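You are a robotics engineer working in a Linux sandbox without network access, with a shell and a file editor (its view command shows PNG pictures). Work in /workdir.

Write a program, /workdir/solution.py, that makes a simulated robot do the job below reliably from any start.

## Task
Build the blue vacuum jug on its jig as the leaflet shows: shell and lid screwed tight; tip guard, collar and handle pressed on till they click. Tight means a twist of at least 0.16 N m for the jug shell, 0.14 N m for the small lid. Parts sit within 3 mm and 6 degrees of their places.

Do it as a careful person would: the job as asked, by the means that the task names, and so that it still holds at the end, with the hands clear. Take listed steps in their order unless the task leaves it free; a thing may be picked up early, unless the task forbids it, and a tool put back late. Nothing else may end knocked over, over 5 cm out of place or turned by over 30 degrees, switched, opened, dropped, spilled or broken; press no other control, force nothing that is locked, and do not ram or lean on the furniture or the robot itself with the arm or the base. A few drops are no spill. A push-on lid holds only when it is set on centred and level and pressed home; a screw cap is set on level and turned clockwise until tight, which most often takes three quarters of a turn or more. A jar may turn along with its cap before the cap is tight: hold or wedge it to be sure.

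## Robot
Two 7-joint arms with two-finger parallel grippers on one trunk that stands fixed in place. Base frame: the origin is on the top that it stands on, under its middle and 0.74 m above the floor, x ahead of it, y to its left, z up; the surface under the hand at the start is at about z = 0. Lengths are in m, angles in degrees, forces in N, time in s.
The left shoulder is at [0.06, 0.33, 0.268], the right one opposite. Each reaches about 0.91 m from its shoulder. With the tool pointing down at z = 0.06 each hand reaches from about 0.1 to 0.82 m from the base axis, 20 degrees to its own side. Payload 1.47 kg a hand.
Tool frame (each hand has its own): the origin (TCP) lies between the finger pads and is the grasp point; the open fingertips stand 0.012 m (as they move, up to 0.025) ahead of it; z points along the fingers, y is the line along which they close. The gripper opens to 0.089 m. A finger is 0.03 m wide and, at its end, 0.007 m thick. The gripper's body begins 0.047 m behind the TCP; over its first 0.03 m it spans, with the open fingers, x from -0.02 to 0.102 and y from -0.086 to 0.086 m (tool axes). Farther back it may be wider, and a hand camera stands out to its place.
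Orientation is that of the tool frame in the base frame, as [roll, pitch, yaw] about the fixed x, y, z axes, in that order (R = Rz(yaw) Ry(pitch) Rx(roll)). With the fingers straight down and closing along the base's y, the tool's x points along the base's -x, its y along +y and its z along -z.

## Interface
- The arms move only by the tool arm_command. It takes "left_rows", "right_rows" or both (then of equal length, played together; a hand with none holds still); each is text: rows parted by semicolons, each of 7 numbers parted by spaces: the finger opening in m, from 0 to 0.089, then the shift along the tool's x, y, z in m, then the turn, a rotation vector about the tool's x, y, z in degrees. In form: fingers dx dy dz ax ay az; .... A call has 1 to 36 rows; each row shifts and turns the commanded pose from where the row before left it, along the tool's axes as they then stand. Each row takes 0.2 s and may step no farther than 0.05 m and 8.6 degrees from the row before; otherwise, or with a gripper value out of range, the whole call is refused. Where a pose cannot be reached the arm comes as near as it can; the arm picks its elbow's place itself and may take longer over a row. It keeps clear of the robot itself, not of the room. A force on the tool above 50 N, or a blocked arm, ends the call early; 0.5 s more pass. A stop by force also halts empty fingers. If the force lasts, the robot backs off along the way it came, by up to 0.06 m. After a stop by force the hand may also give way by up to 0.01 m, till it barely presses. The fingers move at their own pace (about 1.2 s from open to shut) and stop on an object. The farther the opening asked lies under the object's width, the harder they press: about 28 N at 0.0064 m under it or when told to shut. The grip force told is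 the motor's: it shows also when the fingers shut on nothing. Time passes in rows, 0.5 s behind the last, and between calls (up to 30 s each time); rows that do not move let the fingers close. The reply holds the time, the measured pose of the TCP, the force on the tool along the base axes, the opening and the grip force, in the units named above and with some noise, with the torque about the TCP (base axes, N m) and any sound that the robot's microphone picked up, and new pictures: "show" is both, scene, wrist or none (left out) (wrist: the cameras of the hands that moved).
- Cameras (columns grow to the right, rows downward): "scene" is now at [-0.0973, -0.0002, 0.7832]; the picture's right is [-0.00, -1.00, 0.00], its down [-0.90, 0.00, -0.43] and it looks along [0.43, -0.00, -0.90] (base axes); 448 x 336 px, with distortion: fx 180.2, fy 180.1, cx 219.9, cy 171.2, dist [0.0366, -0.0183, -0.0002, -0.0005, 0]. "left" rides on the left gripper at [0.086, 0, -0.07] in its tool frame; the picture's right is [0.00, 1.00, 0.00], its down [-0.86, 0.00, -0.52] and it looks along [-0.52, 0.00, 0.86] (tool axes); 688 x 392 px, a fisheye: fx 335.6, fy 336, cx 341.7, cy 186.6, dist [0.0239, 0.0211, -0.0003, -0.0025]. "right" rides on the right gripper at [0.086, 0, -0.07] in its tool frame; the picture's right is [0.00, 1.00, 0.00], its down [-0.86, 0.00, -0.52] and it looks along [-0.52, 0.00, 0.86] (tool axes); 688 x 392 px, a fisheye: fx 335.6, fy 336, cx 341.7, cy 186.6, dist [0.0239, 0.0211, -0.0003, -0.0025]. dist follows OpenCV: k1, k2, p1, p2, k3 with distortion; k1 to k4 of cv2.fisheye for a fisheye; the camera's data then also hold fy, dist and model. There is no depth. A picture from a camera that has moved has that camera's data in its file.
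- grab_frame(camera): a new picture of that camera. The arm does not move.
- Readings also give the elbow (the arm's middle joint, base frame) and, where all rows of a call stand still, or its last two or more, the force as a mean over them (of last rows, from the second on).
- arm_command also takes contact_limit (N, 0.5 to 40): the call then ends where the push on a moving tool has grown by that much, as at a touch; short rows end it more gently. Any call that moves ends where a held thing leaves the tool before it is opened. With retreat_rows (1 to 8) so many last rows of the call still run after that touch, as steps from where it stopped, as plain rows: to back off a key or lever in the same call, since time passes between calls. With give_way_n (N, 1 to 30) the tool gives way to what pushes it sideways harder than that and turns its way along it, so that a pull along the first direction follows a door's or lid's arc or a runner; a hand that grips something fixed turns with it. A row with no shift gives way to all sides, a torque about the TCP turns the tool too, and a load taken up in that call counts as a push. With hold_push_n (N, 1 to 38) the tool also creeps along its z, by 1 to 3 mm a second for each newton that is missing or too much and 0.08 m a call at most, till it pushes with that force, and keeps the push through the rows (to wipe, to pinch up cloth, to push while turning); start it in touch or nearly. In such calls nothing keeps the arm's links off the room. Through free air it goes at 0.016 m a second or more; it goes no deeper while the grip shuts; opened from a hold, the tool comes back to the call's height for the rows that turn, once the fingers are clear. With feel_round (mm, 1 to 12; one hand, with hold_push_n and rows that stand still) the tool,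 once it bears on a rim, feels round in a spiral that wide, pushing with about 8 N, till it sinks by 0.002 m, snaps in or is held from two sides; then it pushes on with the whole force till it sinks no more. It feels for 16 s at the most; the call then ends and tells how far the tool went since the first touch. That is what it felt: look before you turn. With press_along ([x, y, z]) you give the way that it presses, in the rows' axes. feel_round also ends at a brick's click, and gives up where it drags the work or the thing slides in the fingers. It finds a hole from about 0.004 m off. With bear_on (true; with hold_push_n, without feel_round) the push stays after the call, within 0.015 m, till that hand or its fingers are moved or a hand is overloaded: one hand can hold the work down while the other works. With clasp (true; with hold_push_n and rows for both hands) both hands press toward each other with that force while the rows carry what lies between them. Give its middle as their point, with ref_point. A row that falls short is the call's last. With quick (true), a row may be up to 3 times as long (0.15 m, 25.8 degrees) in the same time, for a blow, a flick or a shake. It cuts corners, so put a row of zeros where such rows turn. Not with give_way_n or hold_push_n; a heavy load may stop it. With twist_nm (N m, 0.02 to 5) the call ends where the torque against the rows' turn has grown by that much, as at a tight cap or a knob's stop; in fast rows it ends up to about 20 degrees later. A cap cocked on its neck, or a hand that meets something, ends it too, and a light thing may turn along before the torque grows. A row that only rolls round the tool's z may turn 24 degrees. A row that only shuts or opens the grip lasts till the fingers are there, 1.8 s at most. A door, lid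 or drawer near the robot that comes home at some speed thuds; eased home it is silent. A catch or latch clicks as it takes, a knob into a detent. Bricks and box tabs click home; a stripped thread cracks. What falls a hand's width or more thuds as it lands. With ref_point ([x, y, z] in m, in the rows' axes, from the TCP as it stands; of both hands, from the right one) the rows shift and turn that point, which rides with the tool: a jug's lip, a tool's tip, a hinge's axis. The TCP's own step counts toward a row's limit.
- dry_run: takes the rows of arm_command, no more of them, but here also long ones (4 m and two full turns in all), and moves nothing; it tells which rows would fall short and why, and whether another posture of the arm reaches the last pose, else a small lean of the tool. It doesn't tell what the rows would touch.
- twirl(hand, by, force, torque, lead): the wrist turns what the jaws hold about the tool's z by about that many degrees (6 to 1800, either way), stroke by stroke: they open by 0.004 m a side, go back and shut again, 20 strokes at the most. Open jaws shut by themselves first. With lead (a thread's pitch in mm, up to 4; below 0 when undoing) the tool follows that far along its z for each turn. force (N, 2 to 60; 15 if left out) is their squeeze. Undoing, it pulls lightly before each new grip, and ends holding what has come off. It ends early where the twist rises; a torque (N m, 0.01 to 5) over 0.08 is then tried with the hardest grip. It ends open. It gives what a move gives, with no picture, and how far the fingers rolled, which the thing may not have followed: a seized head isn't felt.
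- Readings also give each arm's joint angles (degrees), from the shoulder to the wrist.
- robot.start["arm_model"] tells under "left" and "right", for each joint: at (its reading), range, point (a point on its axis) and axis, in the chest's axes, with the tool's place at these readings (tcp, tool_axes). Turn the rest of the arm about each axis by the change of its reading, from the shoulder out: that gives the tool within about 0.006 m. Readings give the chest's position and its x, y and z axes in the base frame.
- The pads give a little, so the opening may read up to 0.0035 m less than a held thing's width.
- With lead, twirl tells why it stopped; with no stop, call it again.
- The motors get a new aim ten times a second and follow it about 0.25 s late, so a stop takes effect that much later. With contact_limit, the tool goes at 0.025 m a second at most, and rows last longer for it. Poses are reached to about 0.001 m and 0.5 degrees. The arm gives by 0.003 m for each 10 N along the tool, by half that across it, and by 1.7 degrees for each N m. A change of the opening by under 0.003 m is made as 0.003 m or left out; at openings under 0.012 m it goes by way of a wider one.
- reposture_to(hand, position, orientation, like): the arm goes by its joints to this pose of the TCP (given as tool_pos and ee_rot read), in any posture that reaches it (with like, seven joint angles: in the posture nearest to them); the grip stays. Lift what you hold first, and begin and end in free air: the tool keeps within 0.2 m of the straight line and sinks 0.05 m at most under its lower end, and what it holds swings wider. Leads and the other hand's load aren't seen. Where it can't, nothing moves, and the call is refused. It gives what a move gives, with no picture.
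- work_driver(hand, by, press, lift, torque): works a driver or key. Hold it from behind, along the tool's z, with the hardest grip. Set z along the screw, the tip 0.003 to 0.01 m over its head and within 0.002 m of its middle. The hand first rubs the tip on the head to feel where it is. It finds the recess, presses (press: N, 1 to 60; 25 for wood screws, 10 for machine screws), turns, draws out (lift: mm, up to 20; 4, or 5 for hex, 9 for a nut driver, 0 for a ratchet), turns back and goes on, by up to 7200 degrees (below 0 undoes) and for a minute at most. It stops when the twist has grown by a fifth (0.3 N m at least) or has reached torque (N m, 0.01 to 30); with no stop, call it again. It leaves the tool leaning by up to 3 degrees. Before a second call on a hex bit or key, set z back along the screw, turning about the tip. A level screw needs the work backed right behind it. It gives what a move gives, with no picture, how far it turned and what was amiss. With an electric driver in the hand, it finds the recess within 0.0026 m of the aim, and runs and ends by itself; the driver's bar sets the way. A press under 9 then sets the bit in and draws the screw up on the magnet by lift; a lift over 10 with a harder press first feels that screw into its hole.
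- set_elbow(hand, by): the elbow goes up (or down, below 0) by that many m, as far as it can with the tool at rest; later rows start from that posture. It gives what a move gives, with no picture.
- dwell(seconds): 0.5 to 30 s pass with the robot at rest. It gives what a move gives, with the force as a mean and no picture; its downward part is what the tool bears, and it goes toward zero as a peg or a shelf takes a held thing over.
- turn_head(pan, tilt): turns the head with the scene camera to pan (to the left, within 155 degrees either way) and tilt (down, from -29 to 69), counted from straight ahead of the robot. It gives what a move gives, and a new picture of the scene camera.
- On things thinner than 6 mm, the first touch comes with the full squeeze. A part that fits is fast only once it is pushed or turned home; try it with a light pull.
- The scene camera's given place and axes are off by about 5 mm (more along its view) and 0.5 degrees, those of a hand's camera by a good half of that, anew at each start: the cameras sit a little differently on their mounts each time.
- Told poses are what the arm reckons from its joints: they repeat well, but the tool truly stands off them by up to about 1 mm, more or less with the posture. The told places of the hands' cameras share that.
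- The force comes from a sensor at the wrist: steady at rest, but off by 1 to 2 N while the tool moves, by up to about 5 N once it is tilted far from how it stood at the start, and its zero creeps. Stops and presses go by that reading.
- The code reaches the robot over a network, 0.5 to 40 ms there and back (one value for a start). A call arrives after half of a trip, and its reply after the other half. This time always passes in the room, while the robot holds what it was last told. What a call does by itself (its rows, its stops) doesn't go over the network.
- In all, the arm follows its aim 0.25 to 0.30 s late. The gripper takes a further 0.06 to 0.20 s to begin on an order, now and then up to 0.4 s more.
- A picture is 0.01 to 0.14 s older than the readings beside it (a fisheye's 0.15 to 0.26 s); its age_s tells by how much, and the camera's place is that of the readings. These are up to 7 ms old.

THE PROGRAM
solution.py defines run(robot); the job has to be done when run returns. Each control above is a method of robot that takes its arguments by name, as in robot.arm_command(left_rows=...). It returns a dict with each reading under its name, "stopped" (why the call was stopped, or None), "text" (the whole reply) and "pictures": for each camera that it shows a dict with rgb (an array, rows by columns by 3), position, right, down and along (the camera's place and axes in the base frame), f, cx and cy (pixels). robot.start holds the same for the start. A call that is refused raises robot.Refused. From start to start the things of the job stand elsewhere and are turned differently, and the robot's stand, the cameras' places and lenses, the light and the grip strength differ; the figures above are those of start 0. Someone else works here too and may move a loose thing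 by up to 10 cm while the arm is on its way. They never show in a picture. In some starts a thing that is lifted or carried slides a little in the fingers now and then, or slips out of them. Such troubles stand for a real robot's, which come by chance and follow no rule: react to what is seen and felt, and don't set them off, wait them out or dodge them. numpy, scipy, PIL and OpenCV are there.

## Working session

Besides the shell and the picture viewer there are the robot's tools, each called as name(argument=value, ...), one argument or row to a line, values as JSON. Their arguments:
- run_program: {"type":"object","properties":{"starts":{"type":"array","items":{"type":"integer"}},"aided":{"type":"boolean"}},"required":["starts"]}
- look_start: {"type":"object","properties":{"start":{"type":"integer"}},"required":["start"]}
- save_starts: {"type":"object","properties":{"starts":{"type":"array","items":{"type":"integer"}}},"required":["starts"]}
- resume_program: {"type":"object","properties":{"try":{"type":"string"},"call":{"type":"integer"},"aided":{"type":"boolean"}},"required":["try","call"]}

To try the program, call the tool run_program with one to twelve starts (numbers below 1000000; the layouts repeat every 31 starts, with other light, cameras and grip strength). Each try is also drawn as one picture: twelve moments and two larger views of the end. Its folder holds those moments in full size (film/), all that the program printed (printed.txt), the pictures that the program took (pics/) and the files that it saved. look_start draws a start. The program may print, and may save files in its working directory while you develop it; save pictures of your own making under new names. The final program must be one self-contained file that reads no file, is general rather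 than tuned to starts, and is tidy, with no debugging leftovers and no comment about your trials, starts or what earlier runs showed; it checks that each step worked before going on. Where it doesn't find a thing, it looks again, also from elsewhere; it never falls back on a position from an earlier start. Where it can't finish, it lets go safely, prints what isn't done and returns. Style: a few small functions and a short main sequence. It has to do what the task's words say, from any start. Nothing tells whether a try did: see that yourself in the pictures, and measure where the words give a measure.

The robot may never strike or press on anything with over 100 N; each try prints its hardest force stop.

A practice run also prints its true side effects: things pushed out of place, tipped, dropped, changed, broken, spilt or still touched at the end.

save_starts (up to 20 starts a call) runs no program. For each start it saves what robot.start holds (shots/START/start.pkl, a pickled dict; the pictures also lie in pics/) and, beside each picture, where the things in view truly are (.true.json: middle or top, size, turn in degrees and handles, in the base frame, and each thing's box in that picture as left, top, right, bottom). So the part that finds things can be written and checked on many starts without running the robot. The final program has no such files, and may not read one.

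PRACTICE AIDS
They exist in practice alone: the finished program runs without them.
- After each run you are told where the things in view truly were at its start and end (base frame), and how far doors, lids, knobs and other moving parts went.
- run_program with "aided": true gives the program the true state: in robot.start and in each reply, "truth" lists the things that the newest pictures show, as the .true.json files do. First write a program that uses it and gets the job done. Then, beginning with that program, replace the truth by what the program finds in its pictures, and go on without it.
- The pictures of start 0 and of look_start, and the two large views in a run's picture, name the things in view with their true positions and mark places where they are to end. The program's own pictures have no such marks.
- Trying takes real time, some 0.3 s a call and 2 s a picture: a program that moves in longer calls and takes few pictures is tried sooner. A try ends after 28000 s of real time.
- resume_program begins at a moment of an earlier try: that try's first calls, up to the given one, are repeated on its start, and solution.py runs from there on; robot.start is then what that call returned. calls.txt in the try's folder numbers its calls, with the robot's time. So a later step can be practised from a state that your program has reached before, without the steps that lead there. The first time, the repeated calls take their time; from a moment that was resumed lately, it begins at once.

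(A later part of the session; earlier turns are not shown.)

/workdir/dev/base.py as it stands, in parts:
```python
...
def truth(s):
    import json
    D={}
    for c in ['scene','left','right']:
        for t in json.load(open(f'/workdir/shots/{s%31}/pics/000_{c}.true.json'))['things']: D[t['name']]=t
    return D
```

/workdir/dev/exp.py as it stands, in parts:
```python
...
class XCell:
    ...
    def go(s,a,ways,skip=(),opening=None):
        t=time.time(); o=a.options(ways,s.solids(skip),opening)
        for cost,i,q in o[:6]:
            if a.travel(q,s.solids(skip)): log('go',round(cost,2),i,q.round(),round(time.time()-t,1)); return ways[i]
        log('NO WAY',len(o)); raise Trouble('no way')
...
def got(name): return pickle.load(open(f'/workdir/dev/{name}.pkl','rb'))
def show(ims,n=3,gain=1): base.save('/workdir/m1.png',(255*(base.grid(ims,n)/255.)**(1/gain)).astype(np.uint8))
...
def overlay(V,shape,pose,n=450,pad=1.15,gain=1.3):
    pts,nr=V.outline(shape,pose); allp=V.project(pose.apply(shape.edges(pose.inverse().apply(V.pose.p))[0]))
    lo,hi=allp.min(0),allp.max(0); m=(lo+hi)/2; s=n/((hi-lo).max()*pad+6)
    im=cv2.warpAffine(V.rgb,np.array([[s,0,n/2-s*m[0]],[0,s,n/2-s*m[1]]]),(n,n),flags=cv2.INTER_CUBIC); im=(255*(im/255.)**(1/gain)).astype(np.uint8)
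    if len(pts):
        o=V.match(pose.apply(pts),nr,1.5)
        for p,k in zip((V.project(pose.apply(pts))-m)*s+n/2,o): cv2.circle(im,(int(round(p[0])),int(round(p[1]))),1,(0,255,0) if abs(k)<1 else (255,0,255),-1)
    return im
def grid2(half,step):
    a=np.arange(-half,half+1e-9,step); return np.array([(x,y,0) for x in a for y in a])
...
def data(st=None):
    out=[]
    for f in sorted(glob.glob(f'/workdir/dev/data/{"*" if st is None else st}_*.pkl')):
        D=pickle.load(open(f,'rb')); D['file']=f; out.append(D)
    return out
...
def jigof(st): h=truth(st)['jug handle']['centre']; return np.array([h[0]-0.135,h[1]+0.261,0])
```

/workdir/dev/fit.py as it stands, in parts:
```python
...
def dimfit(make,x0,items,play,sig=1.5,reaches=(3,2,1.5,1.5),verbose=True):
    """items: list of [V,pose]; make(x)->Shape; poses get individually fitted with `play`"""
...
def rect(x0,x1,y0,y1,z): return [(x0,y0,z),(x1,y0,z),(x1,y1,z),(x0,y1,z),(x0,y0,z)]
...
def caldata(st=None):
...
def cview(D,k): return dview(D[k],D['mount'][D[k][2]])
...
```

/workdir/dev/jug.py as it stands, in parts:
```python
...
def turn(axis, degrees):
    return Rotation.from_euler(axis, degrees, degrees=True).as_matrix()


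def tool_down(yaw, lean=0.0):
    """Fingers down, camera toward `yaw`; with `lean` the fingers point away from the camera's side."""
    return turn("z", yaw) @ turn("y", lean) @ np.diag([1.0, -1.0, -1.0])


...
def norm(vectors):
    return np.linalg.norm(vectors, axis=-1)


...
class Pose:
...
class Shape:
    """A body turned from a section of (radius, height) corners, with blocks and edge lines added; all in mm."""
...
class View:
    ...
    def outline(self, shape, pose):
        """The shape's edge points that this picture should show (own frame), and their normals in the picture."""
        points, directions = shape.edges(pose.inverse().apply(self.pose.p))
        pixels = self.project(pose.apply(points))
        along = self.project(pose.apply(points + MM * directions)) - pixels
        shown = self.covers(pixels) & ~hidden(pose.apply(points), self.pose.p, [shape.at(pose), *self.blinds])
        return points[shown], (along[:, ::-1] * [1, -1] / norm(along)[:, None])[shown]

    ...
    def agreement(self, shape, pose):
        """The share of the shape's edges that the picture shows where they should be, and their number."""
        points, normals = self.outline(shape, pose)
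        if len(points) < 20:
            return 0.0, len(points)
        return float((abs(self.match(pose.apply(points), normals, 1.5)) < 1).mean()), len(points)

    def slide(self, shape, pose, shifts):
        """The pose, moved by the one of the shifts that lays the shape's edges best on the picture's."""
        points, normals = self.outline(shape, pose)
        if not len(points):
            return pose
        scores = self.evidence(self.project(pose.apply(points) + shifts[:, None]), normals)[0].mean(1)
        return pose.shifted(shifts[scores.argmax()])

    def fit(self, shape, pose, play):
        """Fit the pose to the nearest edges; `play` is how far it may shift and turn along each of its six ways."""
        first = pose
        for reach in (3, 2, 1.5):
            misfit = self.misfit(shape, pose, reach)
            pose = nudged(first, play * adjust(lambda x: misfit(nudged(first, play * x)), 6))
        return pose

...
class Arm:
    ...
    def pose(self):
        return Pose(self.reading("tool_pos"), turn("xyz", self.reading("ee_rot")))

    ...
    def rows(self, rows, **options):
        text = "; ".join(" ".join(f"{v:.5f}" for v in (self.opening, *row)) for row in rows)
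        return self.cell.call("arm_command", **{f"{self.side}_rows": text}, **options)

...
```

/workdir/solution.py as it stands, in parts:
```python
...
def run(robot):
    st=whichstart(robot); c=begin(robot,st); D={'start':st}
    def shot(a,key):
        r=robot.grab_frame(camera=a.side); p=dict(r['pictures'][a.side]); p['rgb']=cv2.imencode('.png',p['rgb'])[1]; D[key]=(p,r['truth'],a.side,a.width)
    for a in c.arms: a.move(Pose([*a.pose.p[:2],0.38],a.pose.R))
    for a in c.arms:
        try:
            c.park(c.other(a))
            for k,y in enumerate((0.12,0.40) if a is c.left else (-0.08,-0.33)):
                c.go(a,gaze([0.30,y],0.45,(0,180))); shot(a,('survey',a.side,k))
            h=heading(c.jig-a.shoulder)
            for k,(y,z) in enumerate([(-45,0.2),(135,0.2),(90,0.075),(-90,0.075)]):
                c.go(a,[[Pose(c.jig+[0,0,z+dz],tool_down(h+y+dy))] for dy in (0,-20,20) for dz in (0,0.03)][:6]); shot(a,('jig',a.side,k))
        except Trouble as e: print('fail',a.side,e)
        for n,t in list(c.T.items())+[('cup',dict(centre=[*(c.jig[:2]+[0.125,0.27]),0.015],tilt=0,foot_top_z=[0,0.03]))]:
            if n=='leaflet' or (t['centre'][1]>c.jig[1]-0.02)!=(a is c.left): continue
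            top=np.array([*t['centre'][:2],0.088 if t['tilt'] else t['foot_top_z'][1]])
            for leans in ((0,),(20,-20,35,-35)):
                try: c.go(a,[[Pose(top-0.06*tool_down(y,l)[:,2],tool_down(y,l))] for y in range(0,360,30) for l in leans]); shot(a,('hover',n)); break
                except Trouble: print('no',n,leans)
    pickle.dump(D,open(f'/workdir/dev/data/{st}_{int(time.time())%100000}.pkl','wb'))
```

View /workdir/m1.png

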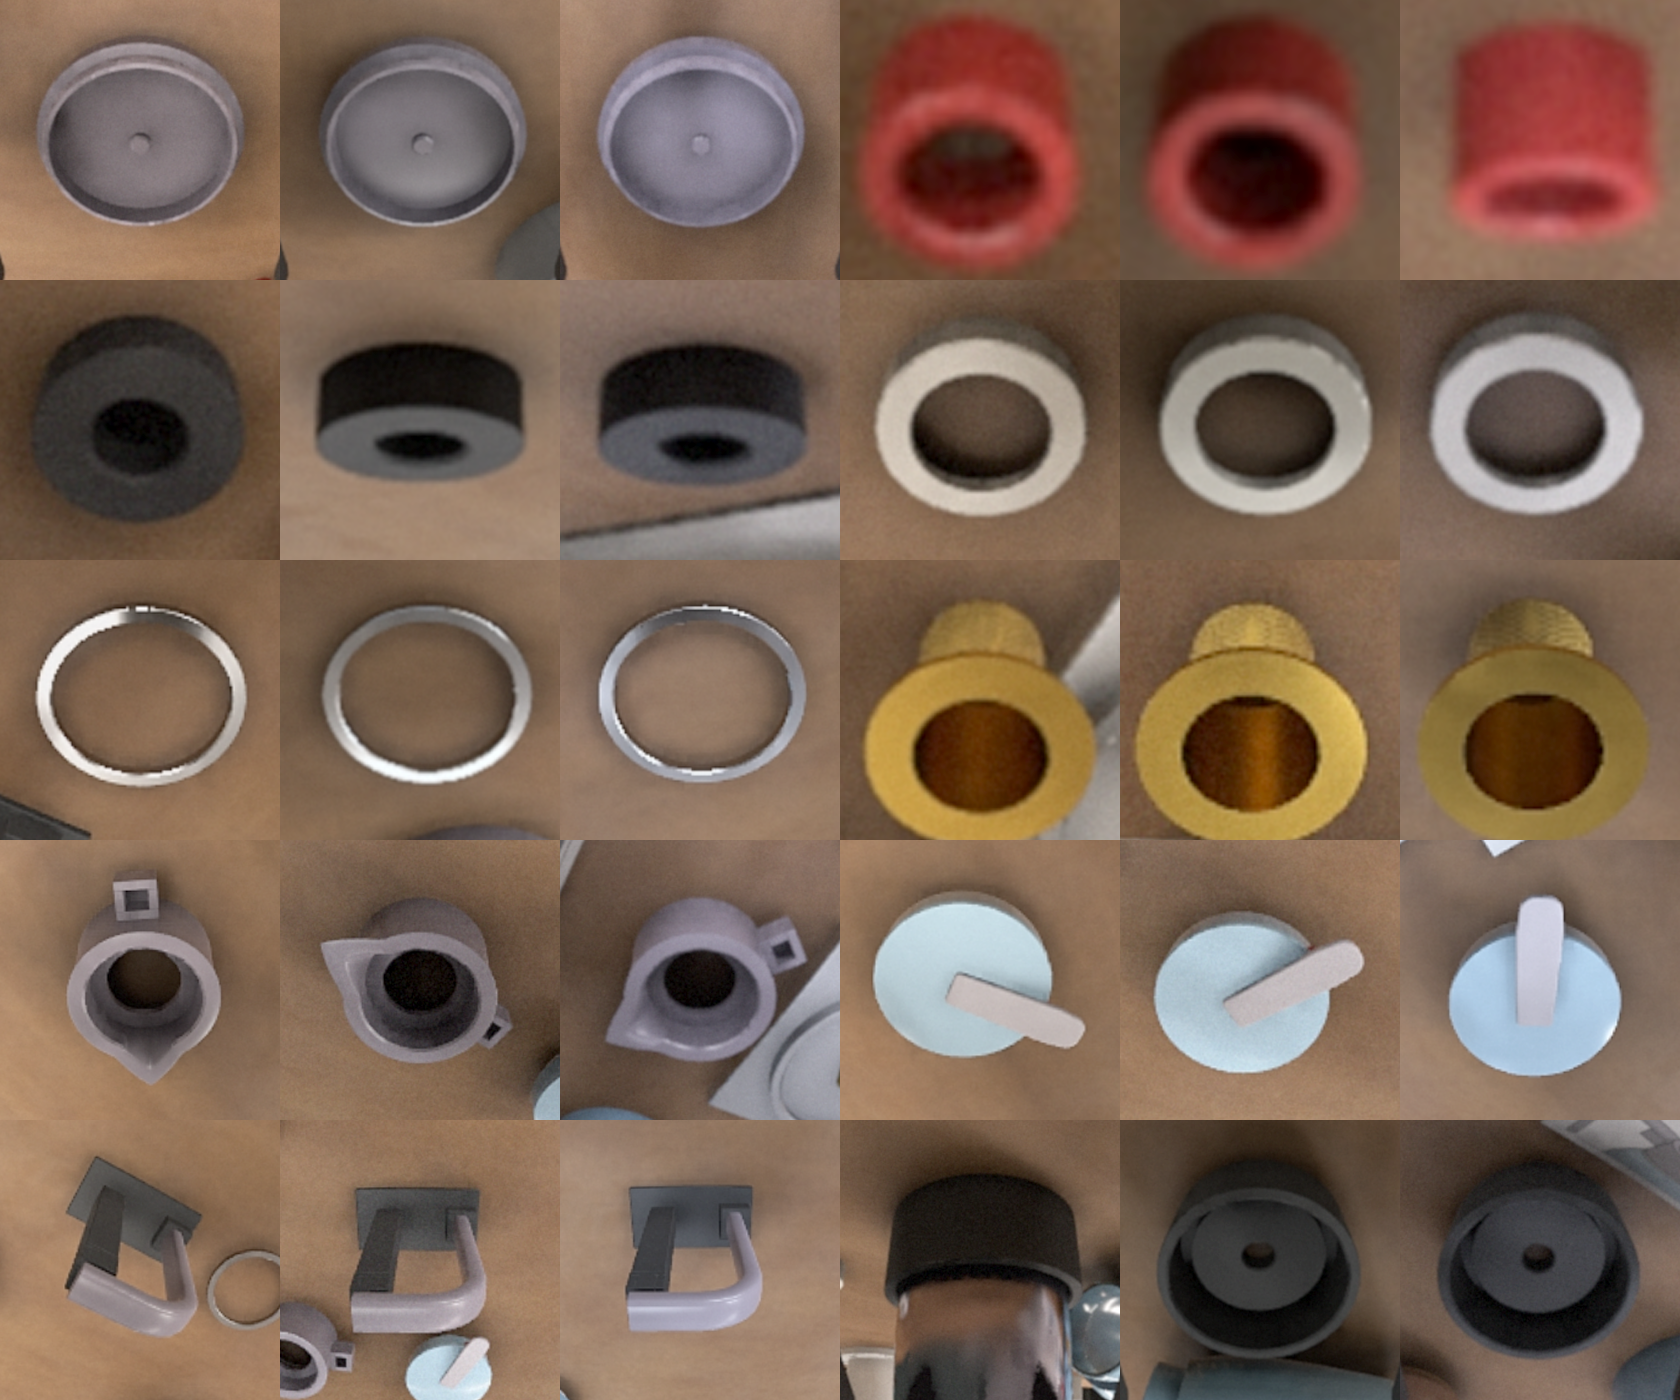

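```bash
cd /workdir/dev && cat > models.py <<'E'
from fit import *
def tube(ri,ro,z0,z1): return [(ri,z0),(ro,z0),(ro,z1),(ri,z1)]
def cap(R=43.5,zf=12,rw=40,ri=37.5,zt=20,fl=10,rp=4,zp=13): return Shape([(0,0),(R,0),(R,zf),(rw,zf),(rw,zt),(ri,zt),(ri,fl),(rp,fl),(rp,zp),(0,zp)])
def guard(ri=5,ro=7.5,h=11): return Shape(tube(ri,ro,0,h))
def cushion(ri=8,ro=18,h=12): return Shape(tube(ri,ro,0,h))
def gasket(ri=14.3,ro=22,h=11,rs=19.5,zs=8.5): return Shape([(rs,0),(ro,0),(ro,h),(ri,h),(ri,zs),(rs,zs)])
def ring(ri=26.5,ro=30.5,h=4.5): return Shape(tube(ri,ro,0,h))
def strainer(rb=12.5,rt=13.5,R=21,ri=12,h=42,t=2): return Shape([(0,0),(rb,0),(rt,h-t),(R,h-t),(R,h),(ri,h),(ri,2),(0,2)])
def collar(R=29,ri=23,h=35,rl=15,zl=14,tip=42,sw=14,x0=30,x1=43.5,w=7.5,zs=26,hw=4,hx=36.5):
    return Shape([(26,0),(R,0),(R,h),(ri,h),(ri,zl),(rl,zl),(rl,11),(26,11)],blocks=[[(-x1,-28),(-w,w),(12,zs)],[(20,36),(-6,6),(27,h-1)]],
      lines=[[(25.4,-sw,h),(tip,0,h),(25.4,sw,h)],[(-x0,-w,zs),(-x1,-w,zs),(-x1,w,zs),(-x0,w,zs)],rect(-hx-hw,-hx+hw,-hw,hw,zs)])
def lid(R=29.5,z0=12,z1=25,rp=21,x0=3,x1=43,w=7,zl=31.5,zb=27):
    return Shape([(0,0),(rp,0),(rp,z0),(R,z0),(R,z1),(0,z1)],blocks=[[(-x1,x0),(-w,w),(z1,min(zl,zb))]],lines=[[(-x1+4,-w,zl),(x0,-w,zb),(x0,w,zb),(-x1+4,w,zl)],[(-x1,-3,zl),(-x1,3,zl)]])
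def cup(R=41,ri=37,h=30,fl=5,rh=7): return Shape([(rh,0),(R,0),(R,h),(ri,h),(ri,fl),(rh,fl)])
M={'small base cap':cap,'tip guard':guard,'rubber cushion':cushion,'neck gasket':gasket,'trim ring':ring,'short strainer':strainer,'spout collar':collar,'small lid':lid,'cup':cup}
import inspect
def defaults(f): return {k:v.default for k,v in inspect.signature(f).parameters.items()}
OFF={'small lid':0.007,'spout collar':0.001}
def tpose(st,n):
    if n=='cup': return Pose(jigof(st)+[0.125,0.27,0])
    t=truth(st)[n]; R=turn('z',t['yaw']); return Pose(np.array([*t['centre'][:2],0])+R[:,0]*OFF.get(n,0),R)
E
cat > t4.py <<'E'
from models import *
DD=caldata(); C=got('close26'); print({k:len(v) for k,v in C.items()})
ims=[]
for n in sys.argv[1:]:
    n=[k for k in M if n in k][0]; f=M[n]; x=defaults(f); S=f()
    spin=3*(n in OFF); items=[]
    for D in DD:
        for k in D:
            if k==('hover',n) or (k[0] in('hover','jig') and k!='file'):
                V=cview(D,k); p=tpose(D['start'],n)
                if k!=('hover',n) and (norm(V.pose.p-p.p)>0.26 or len(V.outline(S,p)[0])<0.9*len(cview(D,('hover',n)).outline(S,tpose(D['start'],n))[0])): continue
                if n=='cup' and D['start']==18: continue
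                p=V.slide(S,p,grid2(0.002,0.0005))
                if k==('hover',n) or V.agreement(S,p)[0]>0.4: items.append([V,p,np.array([.002,.002,0.0003,0,0,spin])])
    print(n,len(items)); x=dimfit(f,x,items,None); S=f(**x)
    print(np.round([V.agreement(S,p)[0] for V,p,_ in items],2))
    ims+=([overlay(V,S,p,330,1.05) for V,p,_ in items]*5)[:5]
show(ims,5)
E
time python3 t4.py cap guard cushion gasket ring
```

```text
{'small base cap': 3, 'neck gasket': 3, 'rubber cushion': 3, 'tip guard': 3, 'jug shell': 3, 'glass liner': 3, 'jig': 3, 'spout collar': 3, 'jug handle': 3, 'small lid': 3, 'trim ring': 3, 'short strainer': 3}
small base cap 5
{'R': 44.67, 'zf': 10.04, 'rw': 40.18, 'ri': 37.61, 'zt': 18.35, 'fl': 8.57, 'rp': 4.11, 'zp': 10.52} sd [0.08 0.17 0.07 0.06 0.16 0.19 0.07 0.21] mad 0.29
[0.81 0.8  0.83 0.76 0.7 ]
tip guard 5
{'ri': 4.66, 'ro': 7.6, 'h': 10.04} sd [0.06 0.05 0.14] mad 0.36
[0.86 0.91 0.87 0.87 0.72]
rubber cushion 6
{'ri': 7.75, 'ro': 18.17, 'h': 10.86} sd [0.07 0.05 0.1 ] mad 0.3
[0.81 0.8  0.79 0.82 0.98 0.76]
neck gasket 6
{'ri': 14.41, 'ro': 22.17, 'h': 10.56, 'rs': 19.77, 'zs': 7.8} sd [0.05 0.05 0.13 0.15 0.18] mad 0.3
[0.84 0.76 0.92 0.92 0.88 0.77]
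trim ring 4
{'ri': 26.31, 'ro': 30.9, 'h': 3.98} sd [0.05 0.06 0.12] mad 0.4
[0.93 0.91 0.81 0.93]
real	0m20.497s
user	0m20.609s
sys	0m0.405s
```

View /workdir/m1.png

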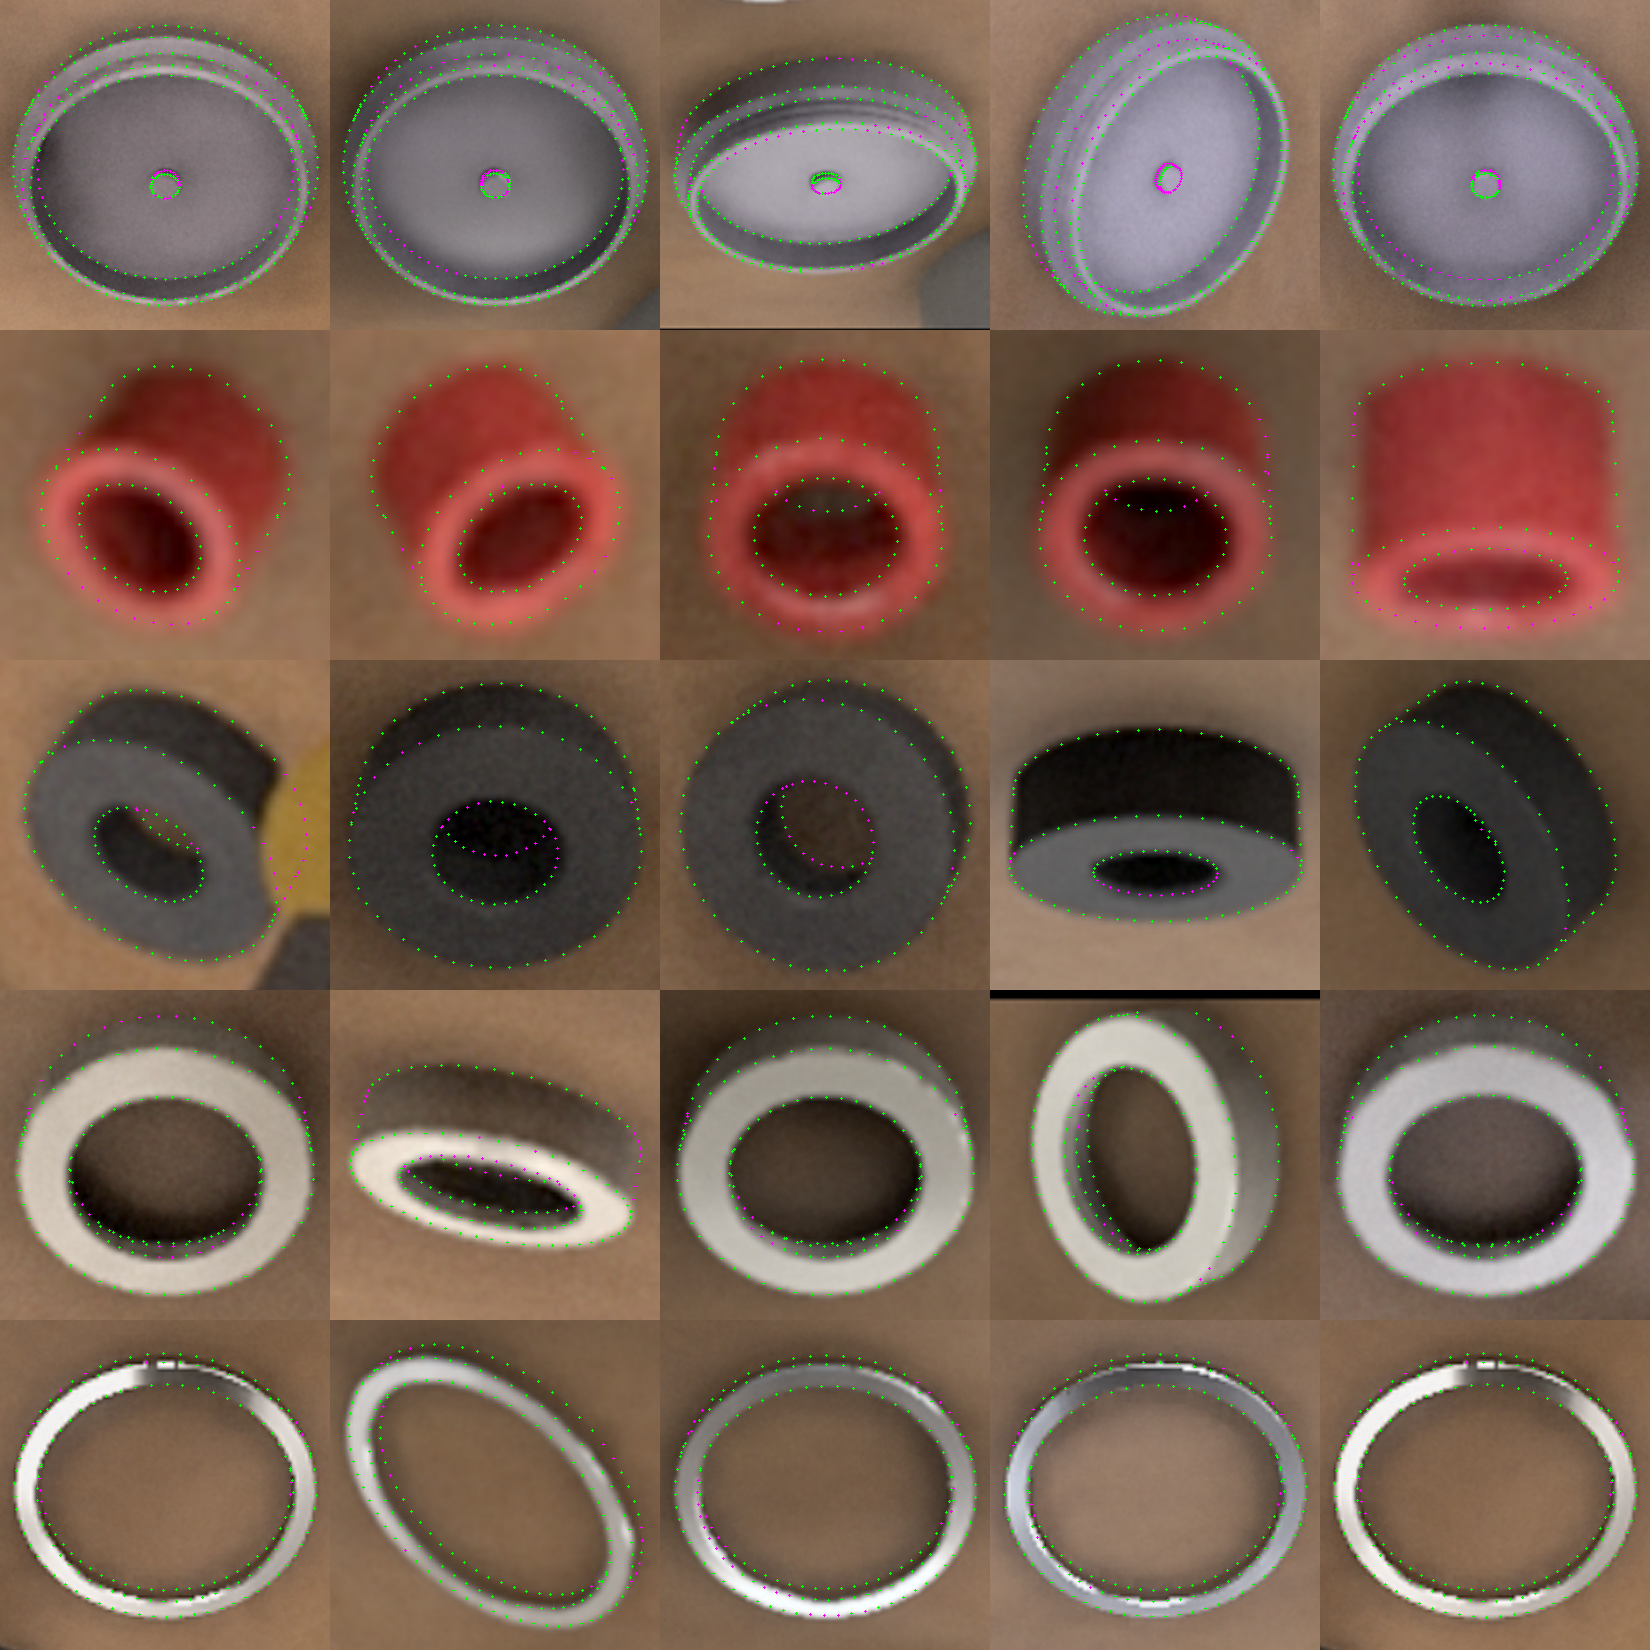

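```bash
cd /workdir && python3 - <<'E'
s=open('solution.py').read()
s=s.replace("""            for leans in ((0,),(20,-20,35,-35)):
""","""            try:
                w=c.go(a,[[Pose(top+0.06*UP,tool_down(y+k)) for k in (0,60,120,180)] for y in range(0,360,30)]); shot(a,('hover',n))
                a.rows([[0,0,0,0,0,-20]]*9); shot(a,('hover2',n)); continue
            except Trouble: pass
            for leans in ((0,),(20,-20,35,-35)):
""").replace("except Trouble: print('no',n,leans)","except Trouble: pass")
open('solution.py','w').write(s)
E
```

```text
(no output)
```

run_program(
  starts=[36,46,48,52,53,57,40],
  aided=true,
)

```text
start 36: the program ran to its end; ended at 121 s after 82 calls; force stops 0; side effects: none; picture: runs/035_start36/film.png
truly, at the start (base frame, m): small base cap middle [0.271, 0.355, 0.01], turned 90.0 degrees; rubber cushion middle [0.179, 0.428, 0.006], turned 152.0 degrees; glass liner middle [0.333, 0.591, 0.068], turned -101.0 degrees; neck gasket middle [0.106, 0.45, 0.006], turned -148.0 degrees; trim ring middle [0.318, -0.178, 0.002], turned 105.0 degrees; short strainer middle [0.15, -0.013, 0.021], turned 127.0 degrees; tip guard middle [0.265, 0.471, 0.006], turned 167.0 degrees; jug shell middle [0.405, 0.274, 0.043], turned 68.0 degrees; spout collar middle [0.411, 0.069, 0.018], turned 97.0 degrees; jug handle middle [0.415, -0.051, 0.064], turned 90.0 degrees; small lid middle [0.324, -0.057, 0.016], turned -3.0 degrees; leaflet middle [0.584, 0.21, 0.133], turned -90.0 degrees
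truly, at the end (base frame, m): small base cap middle [0.271, 0.355, 0.01], turned 90.0 degrees; rubber cushion middle [0.179, 0.428, 0.006], turned 152.0 degrees; glass liner middle [0.333, 0.591, 0.068], turned -101.0 degrees; neck gasket middle [0.106, 0.45, 0.006], turned -148.0 degrees; trim ring middle [0.318, -0.178, 0.002], turned 105.0 degrees; short strainer middle [0.15, -0.013, 0.021], turned 127.0 degrees; tip guard middle [0.265, 0.471, 0.006], turned 167.0 degrees; jug shell middle [0.405, 0.274, 0.043], turned 68.0 degrees; spout collar middle [0.411, 0.069, 0.018], turned 97.0 degrees; jug handle middle [0.415, -0.051, 0.064], turned 90.0 degrees; small lid middle [0.324, -0.057, 0.016], turned -3.0 degrees; leaflet middle [0.584, 0.21, 0.133], turned -90.0 degrees

start 46: the program ran to its end; ended at 122 s after 82 calls; force stops 0; side effects: none; picture: runs/035_start46/film.png
truly, at the start (base frame, m): small base cap middle [0.219, 0.322, 0.01], turned -1.0 degrees; rubber cushion middle [0.29, 0.221, 0.006], turned -66.0 degrees; glass liner middle [0.04, 0.176, 0.068], turned -148.0 degrees; neck gasket middle [0.485, 0.433, 0.006], turned -70.0 degrees; trim ring middle [0.426, -0.266, 0.002], turned -31.0 degrees; short strainer middle [0.142, -0.136, 0.021], turned -102.0 degrees; tip guard middle [0.102, 0.099, 0.006], turned -83.0 degrees; jug shell middle [0.362, 0.12, 0.043], turned 150.0 degrees; spout collar middle [0.299, -0.071, 0.018], turned 76.0 degrees; jug handle middle [0.365, -0.201, 0.064], turned 90.0 degrees; small lid middle [0.397, -0.371, 0.016], turned -5.0 degrees; leaflet middle [0.534, 0.06, 0.133], turned -90.0 degrees
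truly, at the end (base frame, m): small base cap middle [0.219, 0.322, 0.01], turned -1.0 degrees; rubber cushion middle [0.29, 0.221, 0.006], turned -66.0 degrees; glass liner middle [0.04, 0.176, 0.068], turned -148.0 degrees; neck gasket middle [0.485, 0.433, 0.006], turned -70.0 degrees; trim ring middle [0.426, -0.266, 0.002], turned -31.0 degrees; short strainer middle [0.142, -0.136, 0.021], turned -102.0 degrees; tip guard middle [0.102, 0.099, 0.006], turned -83.0 degrees; jug shell middle [0.362, 0.12, 0.043], turned 150.0 degrees; spout collar middle [0.299, -0.071, 0.018], turned 76.0 degrees; jug handle middle [0.365, -0.201, 0.064], turned 90.0 degrees; small lid middle [0.397, -0.371, 0.016], turned -5.0 degrees; leaflet middle [0.534, 0.06, 0.133], turned -90.0 degrees

start 48: the program ran to its end; ended at 124 s after 81 calls; force stops 0; side effects: none; picture: runs/035_start48/film.png
truly, at the start (base frame, m): small base cap middle [0.066, 0.193, 0.01], turned 128.0 degrees; rubber cushion middle [0.195, 0.381, 0.006], turned 57.0 degrees; glass liner middle [0.355, 0.657, 0.068], turned 49.0 degrees; neck gasket middle [0.539, 0.454, 0.006], turned 103.0 degrees; trim ring middle [0.381, 0.04, 0.002], turned -54.0 degrees; short strainer middle [0.421, 0.175, 0.021], turned 97.0 degrees; tip guard middle [0.311, 0.318, 0.006], turned 145.0 degrees; jug shell middle [0.458, 0.315, 0.042], turned 7.0 degrees; spout collar middle [0.491, -0.188, 0.018], turned -26.0 degrees; jug handle middle [0.415, -0.101, 0.064], turned 90.0 degrees; small lid middle [0.322, -0.119, 0.016], turned 10.0 degrees; leaflet middle [0.584, 0.16, 0.133], turned -90.0 degrees
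truly, at the end (base frame, m): small base cap middle [0.066, 0.193, 0.01], turned 128.0 degrees; rubber cushion middle [0.195, 0.381, 0.006], turned 57.0 degrees; glass liner middle [0.355, 0.657, 0.068], turned 49.0 degrees; neck gasket middle [0.539, 0.454, 0.006], turned 103.0 degrees; trim ring middle [0.381, 0.04, 0.002], turned -54.0 degrees; short strainer middle [0.421, 0.175, 0.021], turned 97.0 degrees; tip guard middle [0.311, 0.318, 0.006], turned 145.0 degrees; jug shell middle [0.458, 0.315, 0.042], turned 7.0 degrees; spout collar middle [0.491, -0.188, 0.018], turned -26.0 degrees; jug handle middle [0.415, -0.101, 0.064], turned 90.0 degrees; small lid middle [0.322, -0.119, 0.016], turned 10.0 degrees; leaflet middle [0.584, 0.16, 0.133], turned -90.0 degrees

start 52: the program ran to its end; ended at 117 s after 78 calls; force stops 0; side effects: none; picture: runs/035_start52/film.png
truly, at the start (base frame, m): small base cap middle [0.252, 0.292, 0.01], turned 51.0 degrees; rubber cushion middle [0.431, 0.109, 0.006], turned -125.0 degrees; glass liner middle [0.405, 0.38, 0.072], turned -90.0 degrees; neck gasket middle [0.239, 0.398, 0.006], turned 20.0 degrees; trim ring middle [0.091, -0.187, 0.002], turned -130.0 degrees; short strainer middle [0.255, -0.007, 0.021], turned -92.0 degrees; tip guard middle [0.35, 0.249, 0.006], turned -159.0 degrees; jug shell middle [0.439, 0.576, 0.043], turned 76.0 degrees; spout collar middle [0.372, -0.27, 0.018], turned -164.0 degrees; jug handle middle [0.415, -0.151, 0.064], turned 90.0 degrees; small lid middle [0.14, 0.106, 0.016], turned -95.0 degrees; leaflet middle [0.584, 0.11, 0.133], turned -90.0 degrees
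truly, at the end (base frame, m): small base cap middle [0.252, 0.292, 0.01], turned 51.0 degrees; rubber cushion middle [0.431, 0.109, 0.006], turned -125.0 degrees; glass liner middle [0.405, 0.38, 0.072], turned -90.0 degrees; neck gasket middle [0.239, 0.398, 0.006], turned 20.0 degrees; trim ring middle [0.091, -0.187, 0.002], turned -130.0 degrees; short strainer middle [0.255, -0.007, 0.021], turned -92.0 degrees; tip guard middle [0.35, 0.249, 0.006], turned -159.0 degrees; jug shell middle [0.439, 0.576, 0.043], turned 76.0 degrees; spout collar middle [0.372, -0.27, 0.018], turned -164.0 degrees; jug handle middle [0.415, -0.151, 0.064], turned 90.0 degrees; small lid middle [0.14, 0.106, 0.016], turned -95.0 degrees; leaflet middle [0.584, 0.11, 0.133], turned -90.0 degrees

start 53: the program ran to its end; ended at 115 s after 79 calls; force stops 0; side effects: none; picture: runs/035_start53/film.png
truly, at the start (base frame, m): small base cap middle [0.383, 0.045, 0.01], turned 6.0 degrees; rubber cushion middle [0.33, -0.203, 0.006], turned 36.0 degrees; glass liner middle [0.31, 0.341, 0.068], turned -23.0 degrees; neck gasket middle [0.512, 0.184, 0.006], turned 98.0 degrees; trim ring middle [0.135, 0.009, 0.002], turned -107.0 degrees; short strainer middle [0.443, -0.252, 0.021], turned 108.0 degrees; tip guard middle [0.456, 0.118, 0.006], turned 20.0 degrees; jug shell middle [0.142, 0.142, 0.043], turned -162.0 degrees; spout collar middle [0.217, -0.258, 0.018], turned 26.0 degrees; jug handle middle [0.415, -0.351, 0.064], turned 90.0 degrees; small lid middle [0.343, -0.41, 0.016], turned -162.0 degrees; leaflet middle [0.584, -0.09, 0.133], turned -90.0 degrees
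truly, at the end (base frame, m): small base cap middle [0.383, 0.045, 0.01], turned 6.0 degrees; rubber cushion middle [0.33, -0.203, 0.006], turned 36.0 degrees; glass liner middle [0.31, 0.341, 0.068], turned -23.0 degrees; neck gasket middle [0.512, 0.184, 0.006], turned 98.0 degrees; trim ring middle [0.135, 0.009, 0.002], turned -107.0 degrees; short strainer middle [0.443, -0.252, 0.021], turned 108.0 degrees; tip guard middle [0.456, 0.118, 0.006], turned 20.0 degrees; jug shell middle [0.142, 0.142, 0.043], turned -162.0 degrees; spout collar middle [0.217, -0.258, 0.018], turned 26.0 degrees; jug handle middle [0.415, -0.351, 0.064], turned 90.0 degrees; small lid middle [0.343, -0.41, 0.016], turned -162.0 degrees; leaflet middle [0.587, -0.09, 0.133], turned -91.0 degrees

start 57: the program ran to its end; ended at 114 s after 80 calls; force stops 0; side effects: none; picture: runs/035_start57/film.png
truly, at the start (base frame, m): small base cap middle [0.095, 0.125, 0.01], turned -117.0 degrees; rubber cushion middle [0.176, 0.354, 0.006], turned -30.0 degrees; glass liner middle [0.405, 0.28, 0.072], turned -90.0 degrees; neck gasket middle [0.28, 0.372, 0.006], turned -160.0 degrees; trim ring middle [0.125, -0.051, 0.002], turned -100.0 degrees; short strainer middle [0.137, -0.207, 0.021], turned -161.0 degrees; tip guard middle [0.421, 0.127, 0.006], turned 21.0 degrees; jug shell middle [0.332, 0.153, 0.068], turned -115.0 degrees; spout collar middle [0.416, -0.13, 0.018], turned -127.0 degrees; jug handle middle [0.415, -0.251, 0.064], turned 90.0 degrees; small lid middle [0.235, -0.145, 0.016], turned 105.0 degrees; leaflet middle [0.584, 0.035, 0.133], turned -90.0 degrees
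truly, at the end (base frame, m): small base cap middle [0.095, 0.125, 0.01], turned -117.0 degrees; rubber cushion middle [0.176, 0.354, 0.006], turned -30.0 degrees; glass liner middle [0.405, 0.28, 0.072], turned -90.0 degrees; neck gasket middle [0.28, 0.372, 0.006], turned -160.0 degrees; trim ring middle [0.125, -0.051, 0.002], turned -100.0 degrees; short strainer middle [0.137, -0.207, 0.021], turned -161.0 degrees; tip guard middle [0.421, 0.127, 0.006], turned 21.0 degrees; jug shell middle [0.281, 0.223, 0.068], turned -113.0 degrees; spout collar middle [0.416, -0.13, 0.018], turned -127.0 degrees; jug handle middle [0.415, -0.251, 0.064], turned 90.0 degrees; small lid middle [0.235, -0.145, 0.016], turned 105.0 degrees; leaflet middle [0.584, 0.035, 0.133], turned -90.0 degrees

start 40: the program ran to its end; ended at 128 s after 87 calls; force stops 0; side effects: none; picture: runs/035_start40/film.png
truly, at the start (base frame, m): small base cap middle [0.102, 0.198, 0.01], turned 130.0 degrees; rubber cushion middle [0.223, 0.258, 0.006], turned -60.0 degrees; glass liner middle [0.569, 0.309, 0.068], turned 79.0 degrees; neck gasket middle [0.219, 0.163, 0.006], turned -162.0 degrees; trim ring middle [0.427, -0.102, 0.002], turned -85.0 degrees; short strainer middle [0.154, -0.038, 0.021], turned -137.0 degrees; tip guard middle [0.169, 0.023, 0.006], turned -11.0 degrees; jug shell middle [0.354, 0.103, 0.043], turned -143.0 degrees; spout collar middle [0.21, -0.403, 0.018], turned 124.0 degrees; jug handle middle [0.415, -0.251, 0.064], turned 90.0 degrees; small lid middle [0.193, -0.187, 0.016], turned 77.0 degrees; leaflet middle [0.585, -0.013, 0.133], turned -90.0 degrees
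truly, at the end (base frame, m): small base cap middle [0.102, 0.198, 0.01], turned 130.0 degrees; rubber cushion middle [0.223, 0.258, 0.006], turned -60.0 degrees; glass liner middle [0.569, 0.309, 0.068], turned 79.0 degrees; neck gasket middle [0.219, 0.163, 0.006], turned -162.0 degrees; trim ring middle [0.427, -0.102, 0.002], turned -85.0 degrees; short strainer middle [0.154, -0.038, 0.021], turned -137.0 degrees; jug shell middle [0.354, 0.103, 0.043], turned -143.0 degrees; spout collar middle [0.21, -0.403, 0.018], turned 124.0 degrees; jug handle middle [0.415, -0.251, 0.064], turned 90.0 degrees; small lid middle [0.193, -0.187, 0.016], turned 77.0 degrees; leaflet middle [0.585, -0.013, 0.133], turned -90.0 degrees
```

```bash
cd /workdir && python3 - <<'E'
import sys; sys.path.insert(0,'/workdir/dev')
from exp import *
for st,n in((22,'leaflet'),(26,'jug shell')):
    D=data(st)[0]; last=None
    for k,e in D.items():
        if isinstance(k,tuple):
            t=[t['centre'] for t in e[1] if t['name']==n]
            if t and t[0]!=last: print(st,k,t[0]); last=t[0]
E
cd dev; cat > t5.py <<'E'
from models import *
DD=caldata()
def bias(n,S,z=0,verbose=True):
    out=[];ag=[];tr=[]
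    for D in DD:
        if ('hover2',n) not in D: continue
        ps=[]
        for k in('hover','hover2'):
            V=cview(D,(k,n)); p=tpose(D['start'],n); q=V.fit(S,V.slide(S,p,grid2(0.003,0.0005)),np.array([.002,.002,0,0,0,3*(n in OFF)])); ps.append(q); ag.append(V.agreement(S,q)[0])
        out.append(((ps[1].p-ps[0].p)@V.tool.R)[:2]*500); tr.append((((ps[1].p+ps[0].p)/2-p.p)@p.R)[:2]*1000)
    out=np.array(out); print(n,len(out),'bias',np.median(out,0).round(2),'sd',out.std(0).round(2),'agree',np.mean(ag).round(2),np.min(ag).round(2),'truth',np.median(tr,0).round(1))
if __name__=='__main__':
  FIT={'small base cap':{'R': 44.67, 'zf': 10.04, 'rw': 40.18, 'ri': 37.61, 'zt': 18.35, 'fl': 8.57, 'rp': 4.11, 'zp': 10.52},'tip guard':{'ri': 4.66, 'ro': 7.6, 'h': 10.04},'rubber cushion':{'ri': 7.75, 'ro': 18.17, 'h': 10.86},'neck gasket':{'ri': 14.41, 'ro': 22.17, 'h': 10.56, 'rs': 19.77, 'zs': 7.8},'trim ring':{'ri': 26.31, 'ro': 30.9, 'h': 3.98}}
  for n in M:
    bias(n,M[n]())
    if n in FIT: bias(n,M[n](**FIT[n]))
E
python3 t5.py
```

```text
22 ('jig', 'left', 0) [0.584, -0.09, 0.133]
22 ('hover2', 'neck gasket') [0.587, -0.09, 0.133]
26 ('survey', 'left', 0) [0.332, 0.153, 0.068]
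26 ('hover', 'jug shell') [0.281, 0.223, 0.068]
small base cap 4 bias [-0.35  0.32] sd [0.29 0.41] agree 0.6 0.53 truth [ 0.1 -0. ]
small base cap 4 bias [-1.6   0.23] sd [0.24 0.36] agree 0.77 0.69 truth [ 0.1 -0. ]
tip guard 5 bias [-0.5  -0.07] sd [0.18 0.24] agree 0.87 0.81 truth [-0.2 -0.4]
tip guard 5 bias [-1.02 -0.09] sd [0.19 0.27] agree 0.89 0.77 truth [-0.2 -0.4]
rubber cushion 2 bias [-0.36 -0.25] sd [0.01 0.11] agree 0.8 0.75 truth [-0.3  0. ]
rubber cushion 2 bias [-1.07 -0.31] sd [0.   0.14] agree 0.78 0.72 truth [-0.3  0. ]
neck gasket 6 bias [ 0.2  -0.11] sd [0.34 0.31] agree 0.73 0.62 truth [0.  0.2]
neck gasket 6 bias [-0.08 -0.16] sd [0.36 0.32] agree 0.78 0.67 truth [-0.   0.2]
trim ring 4 bias [0.62 0.52] sd [1.11 0.78] agree 0.69 0.55 truth [ 0.1 -0.1]
trim ring 4 bias [0.37 0.51] sd [1.15 0.79] agree 0.84 0.74 truth [ 0.3 -0.1]
short strainer 6 bias [ 0.02 -0.08] sd [0.67 0.32] agree 0.66 0.48 truth [ 0.5 -0.4]
spout collar 7 bias [ 1.41 -0.07] sd [0.42 0.44] agree 0.41 0.28 truth [-0.1  0.2]
small lid 7 bias [-0.35 -0.17] sd [0.89 0.6 ] agree 0.53 0.44 truth [ 0.2 -0.3]
cup 4 bias [-0.99  0.32] sd [0.59 0.65] agree 0.34 0.27 truth [-0.1 -0.2]
```

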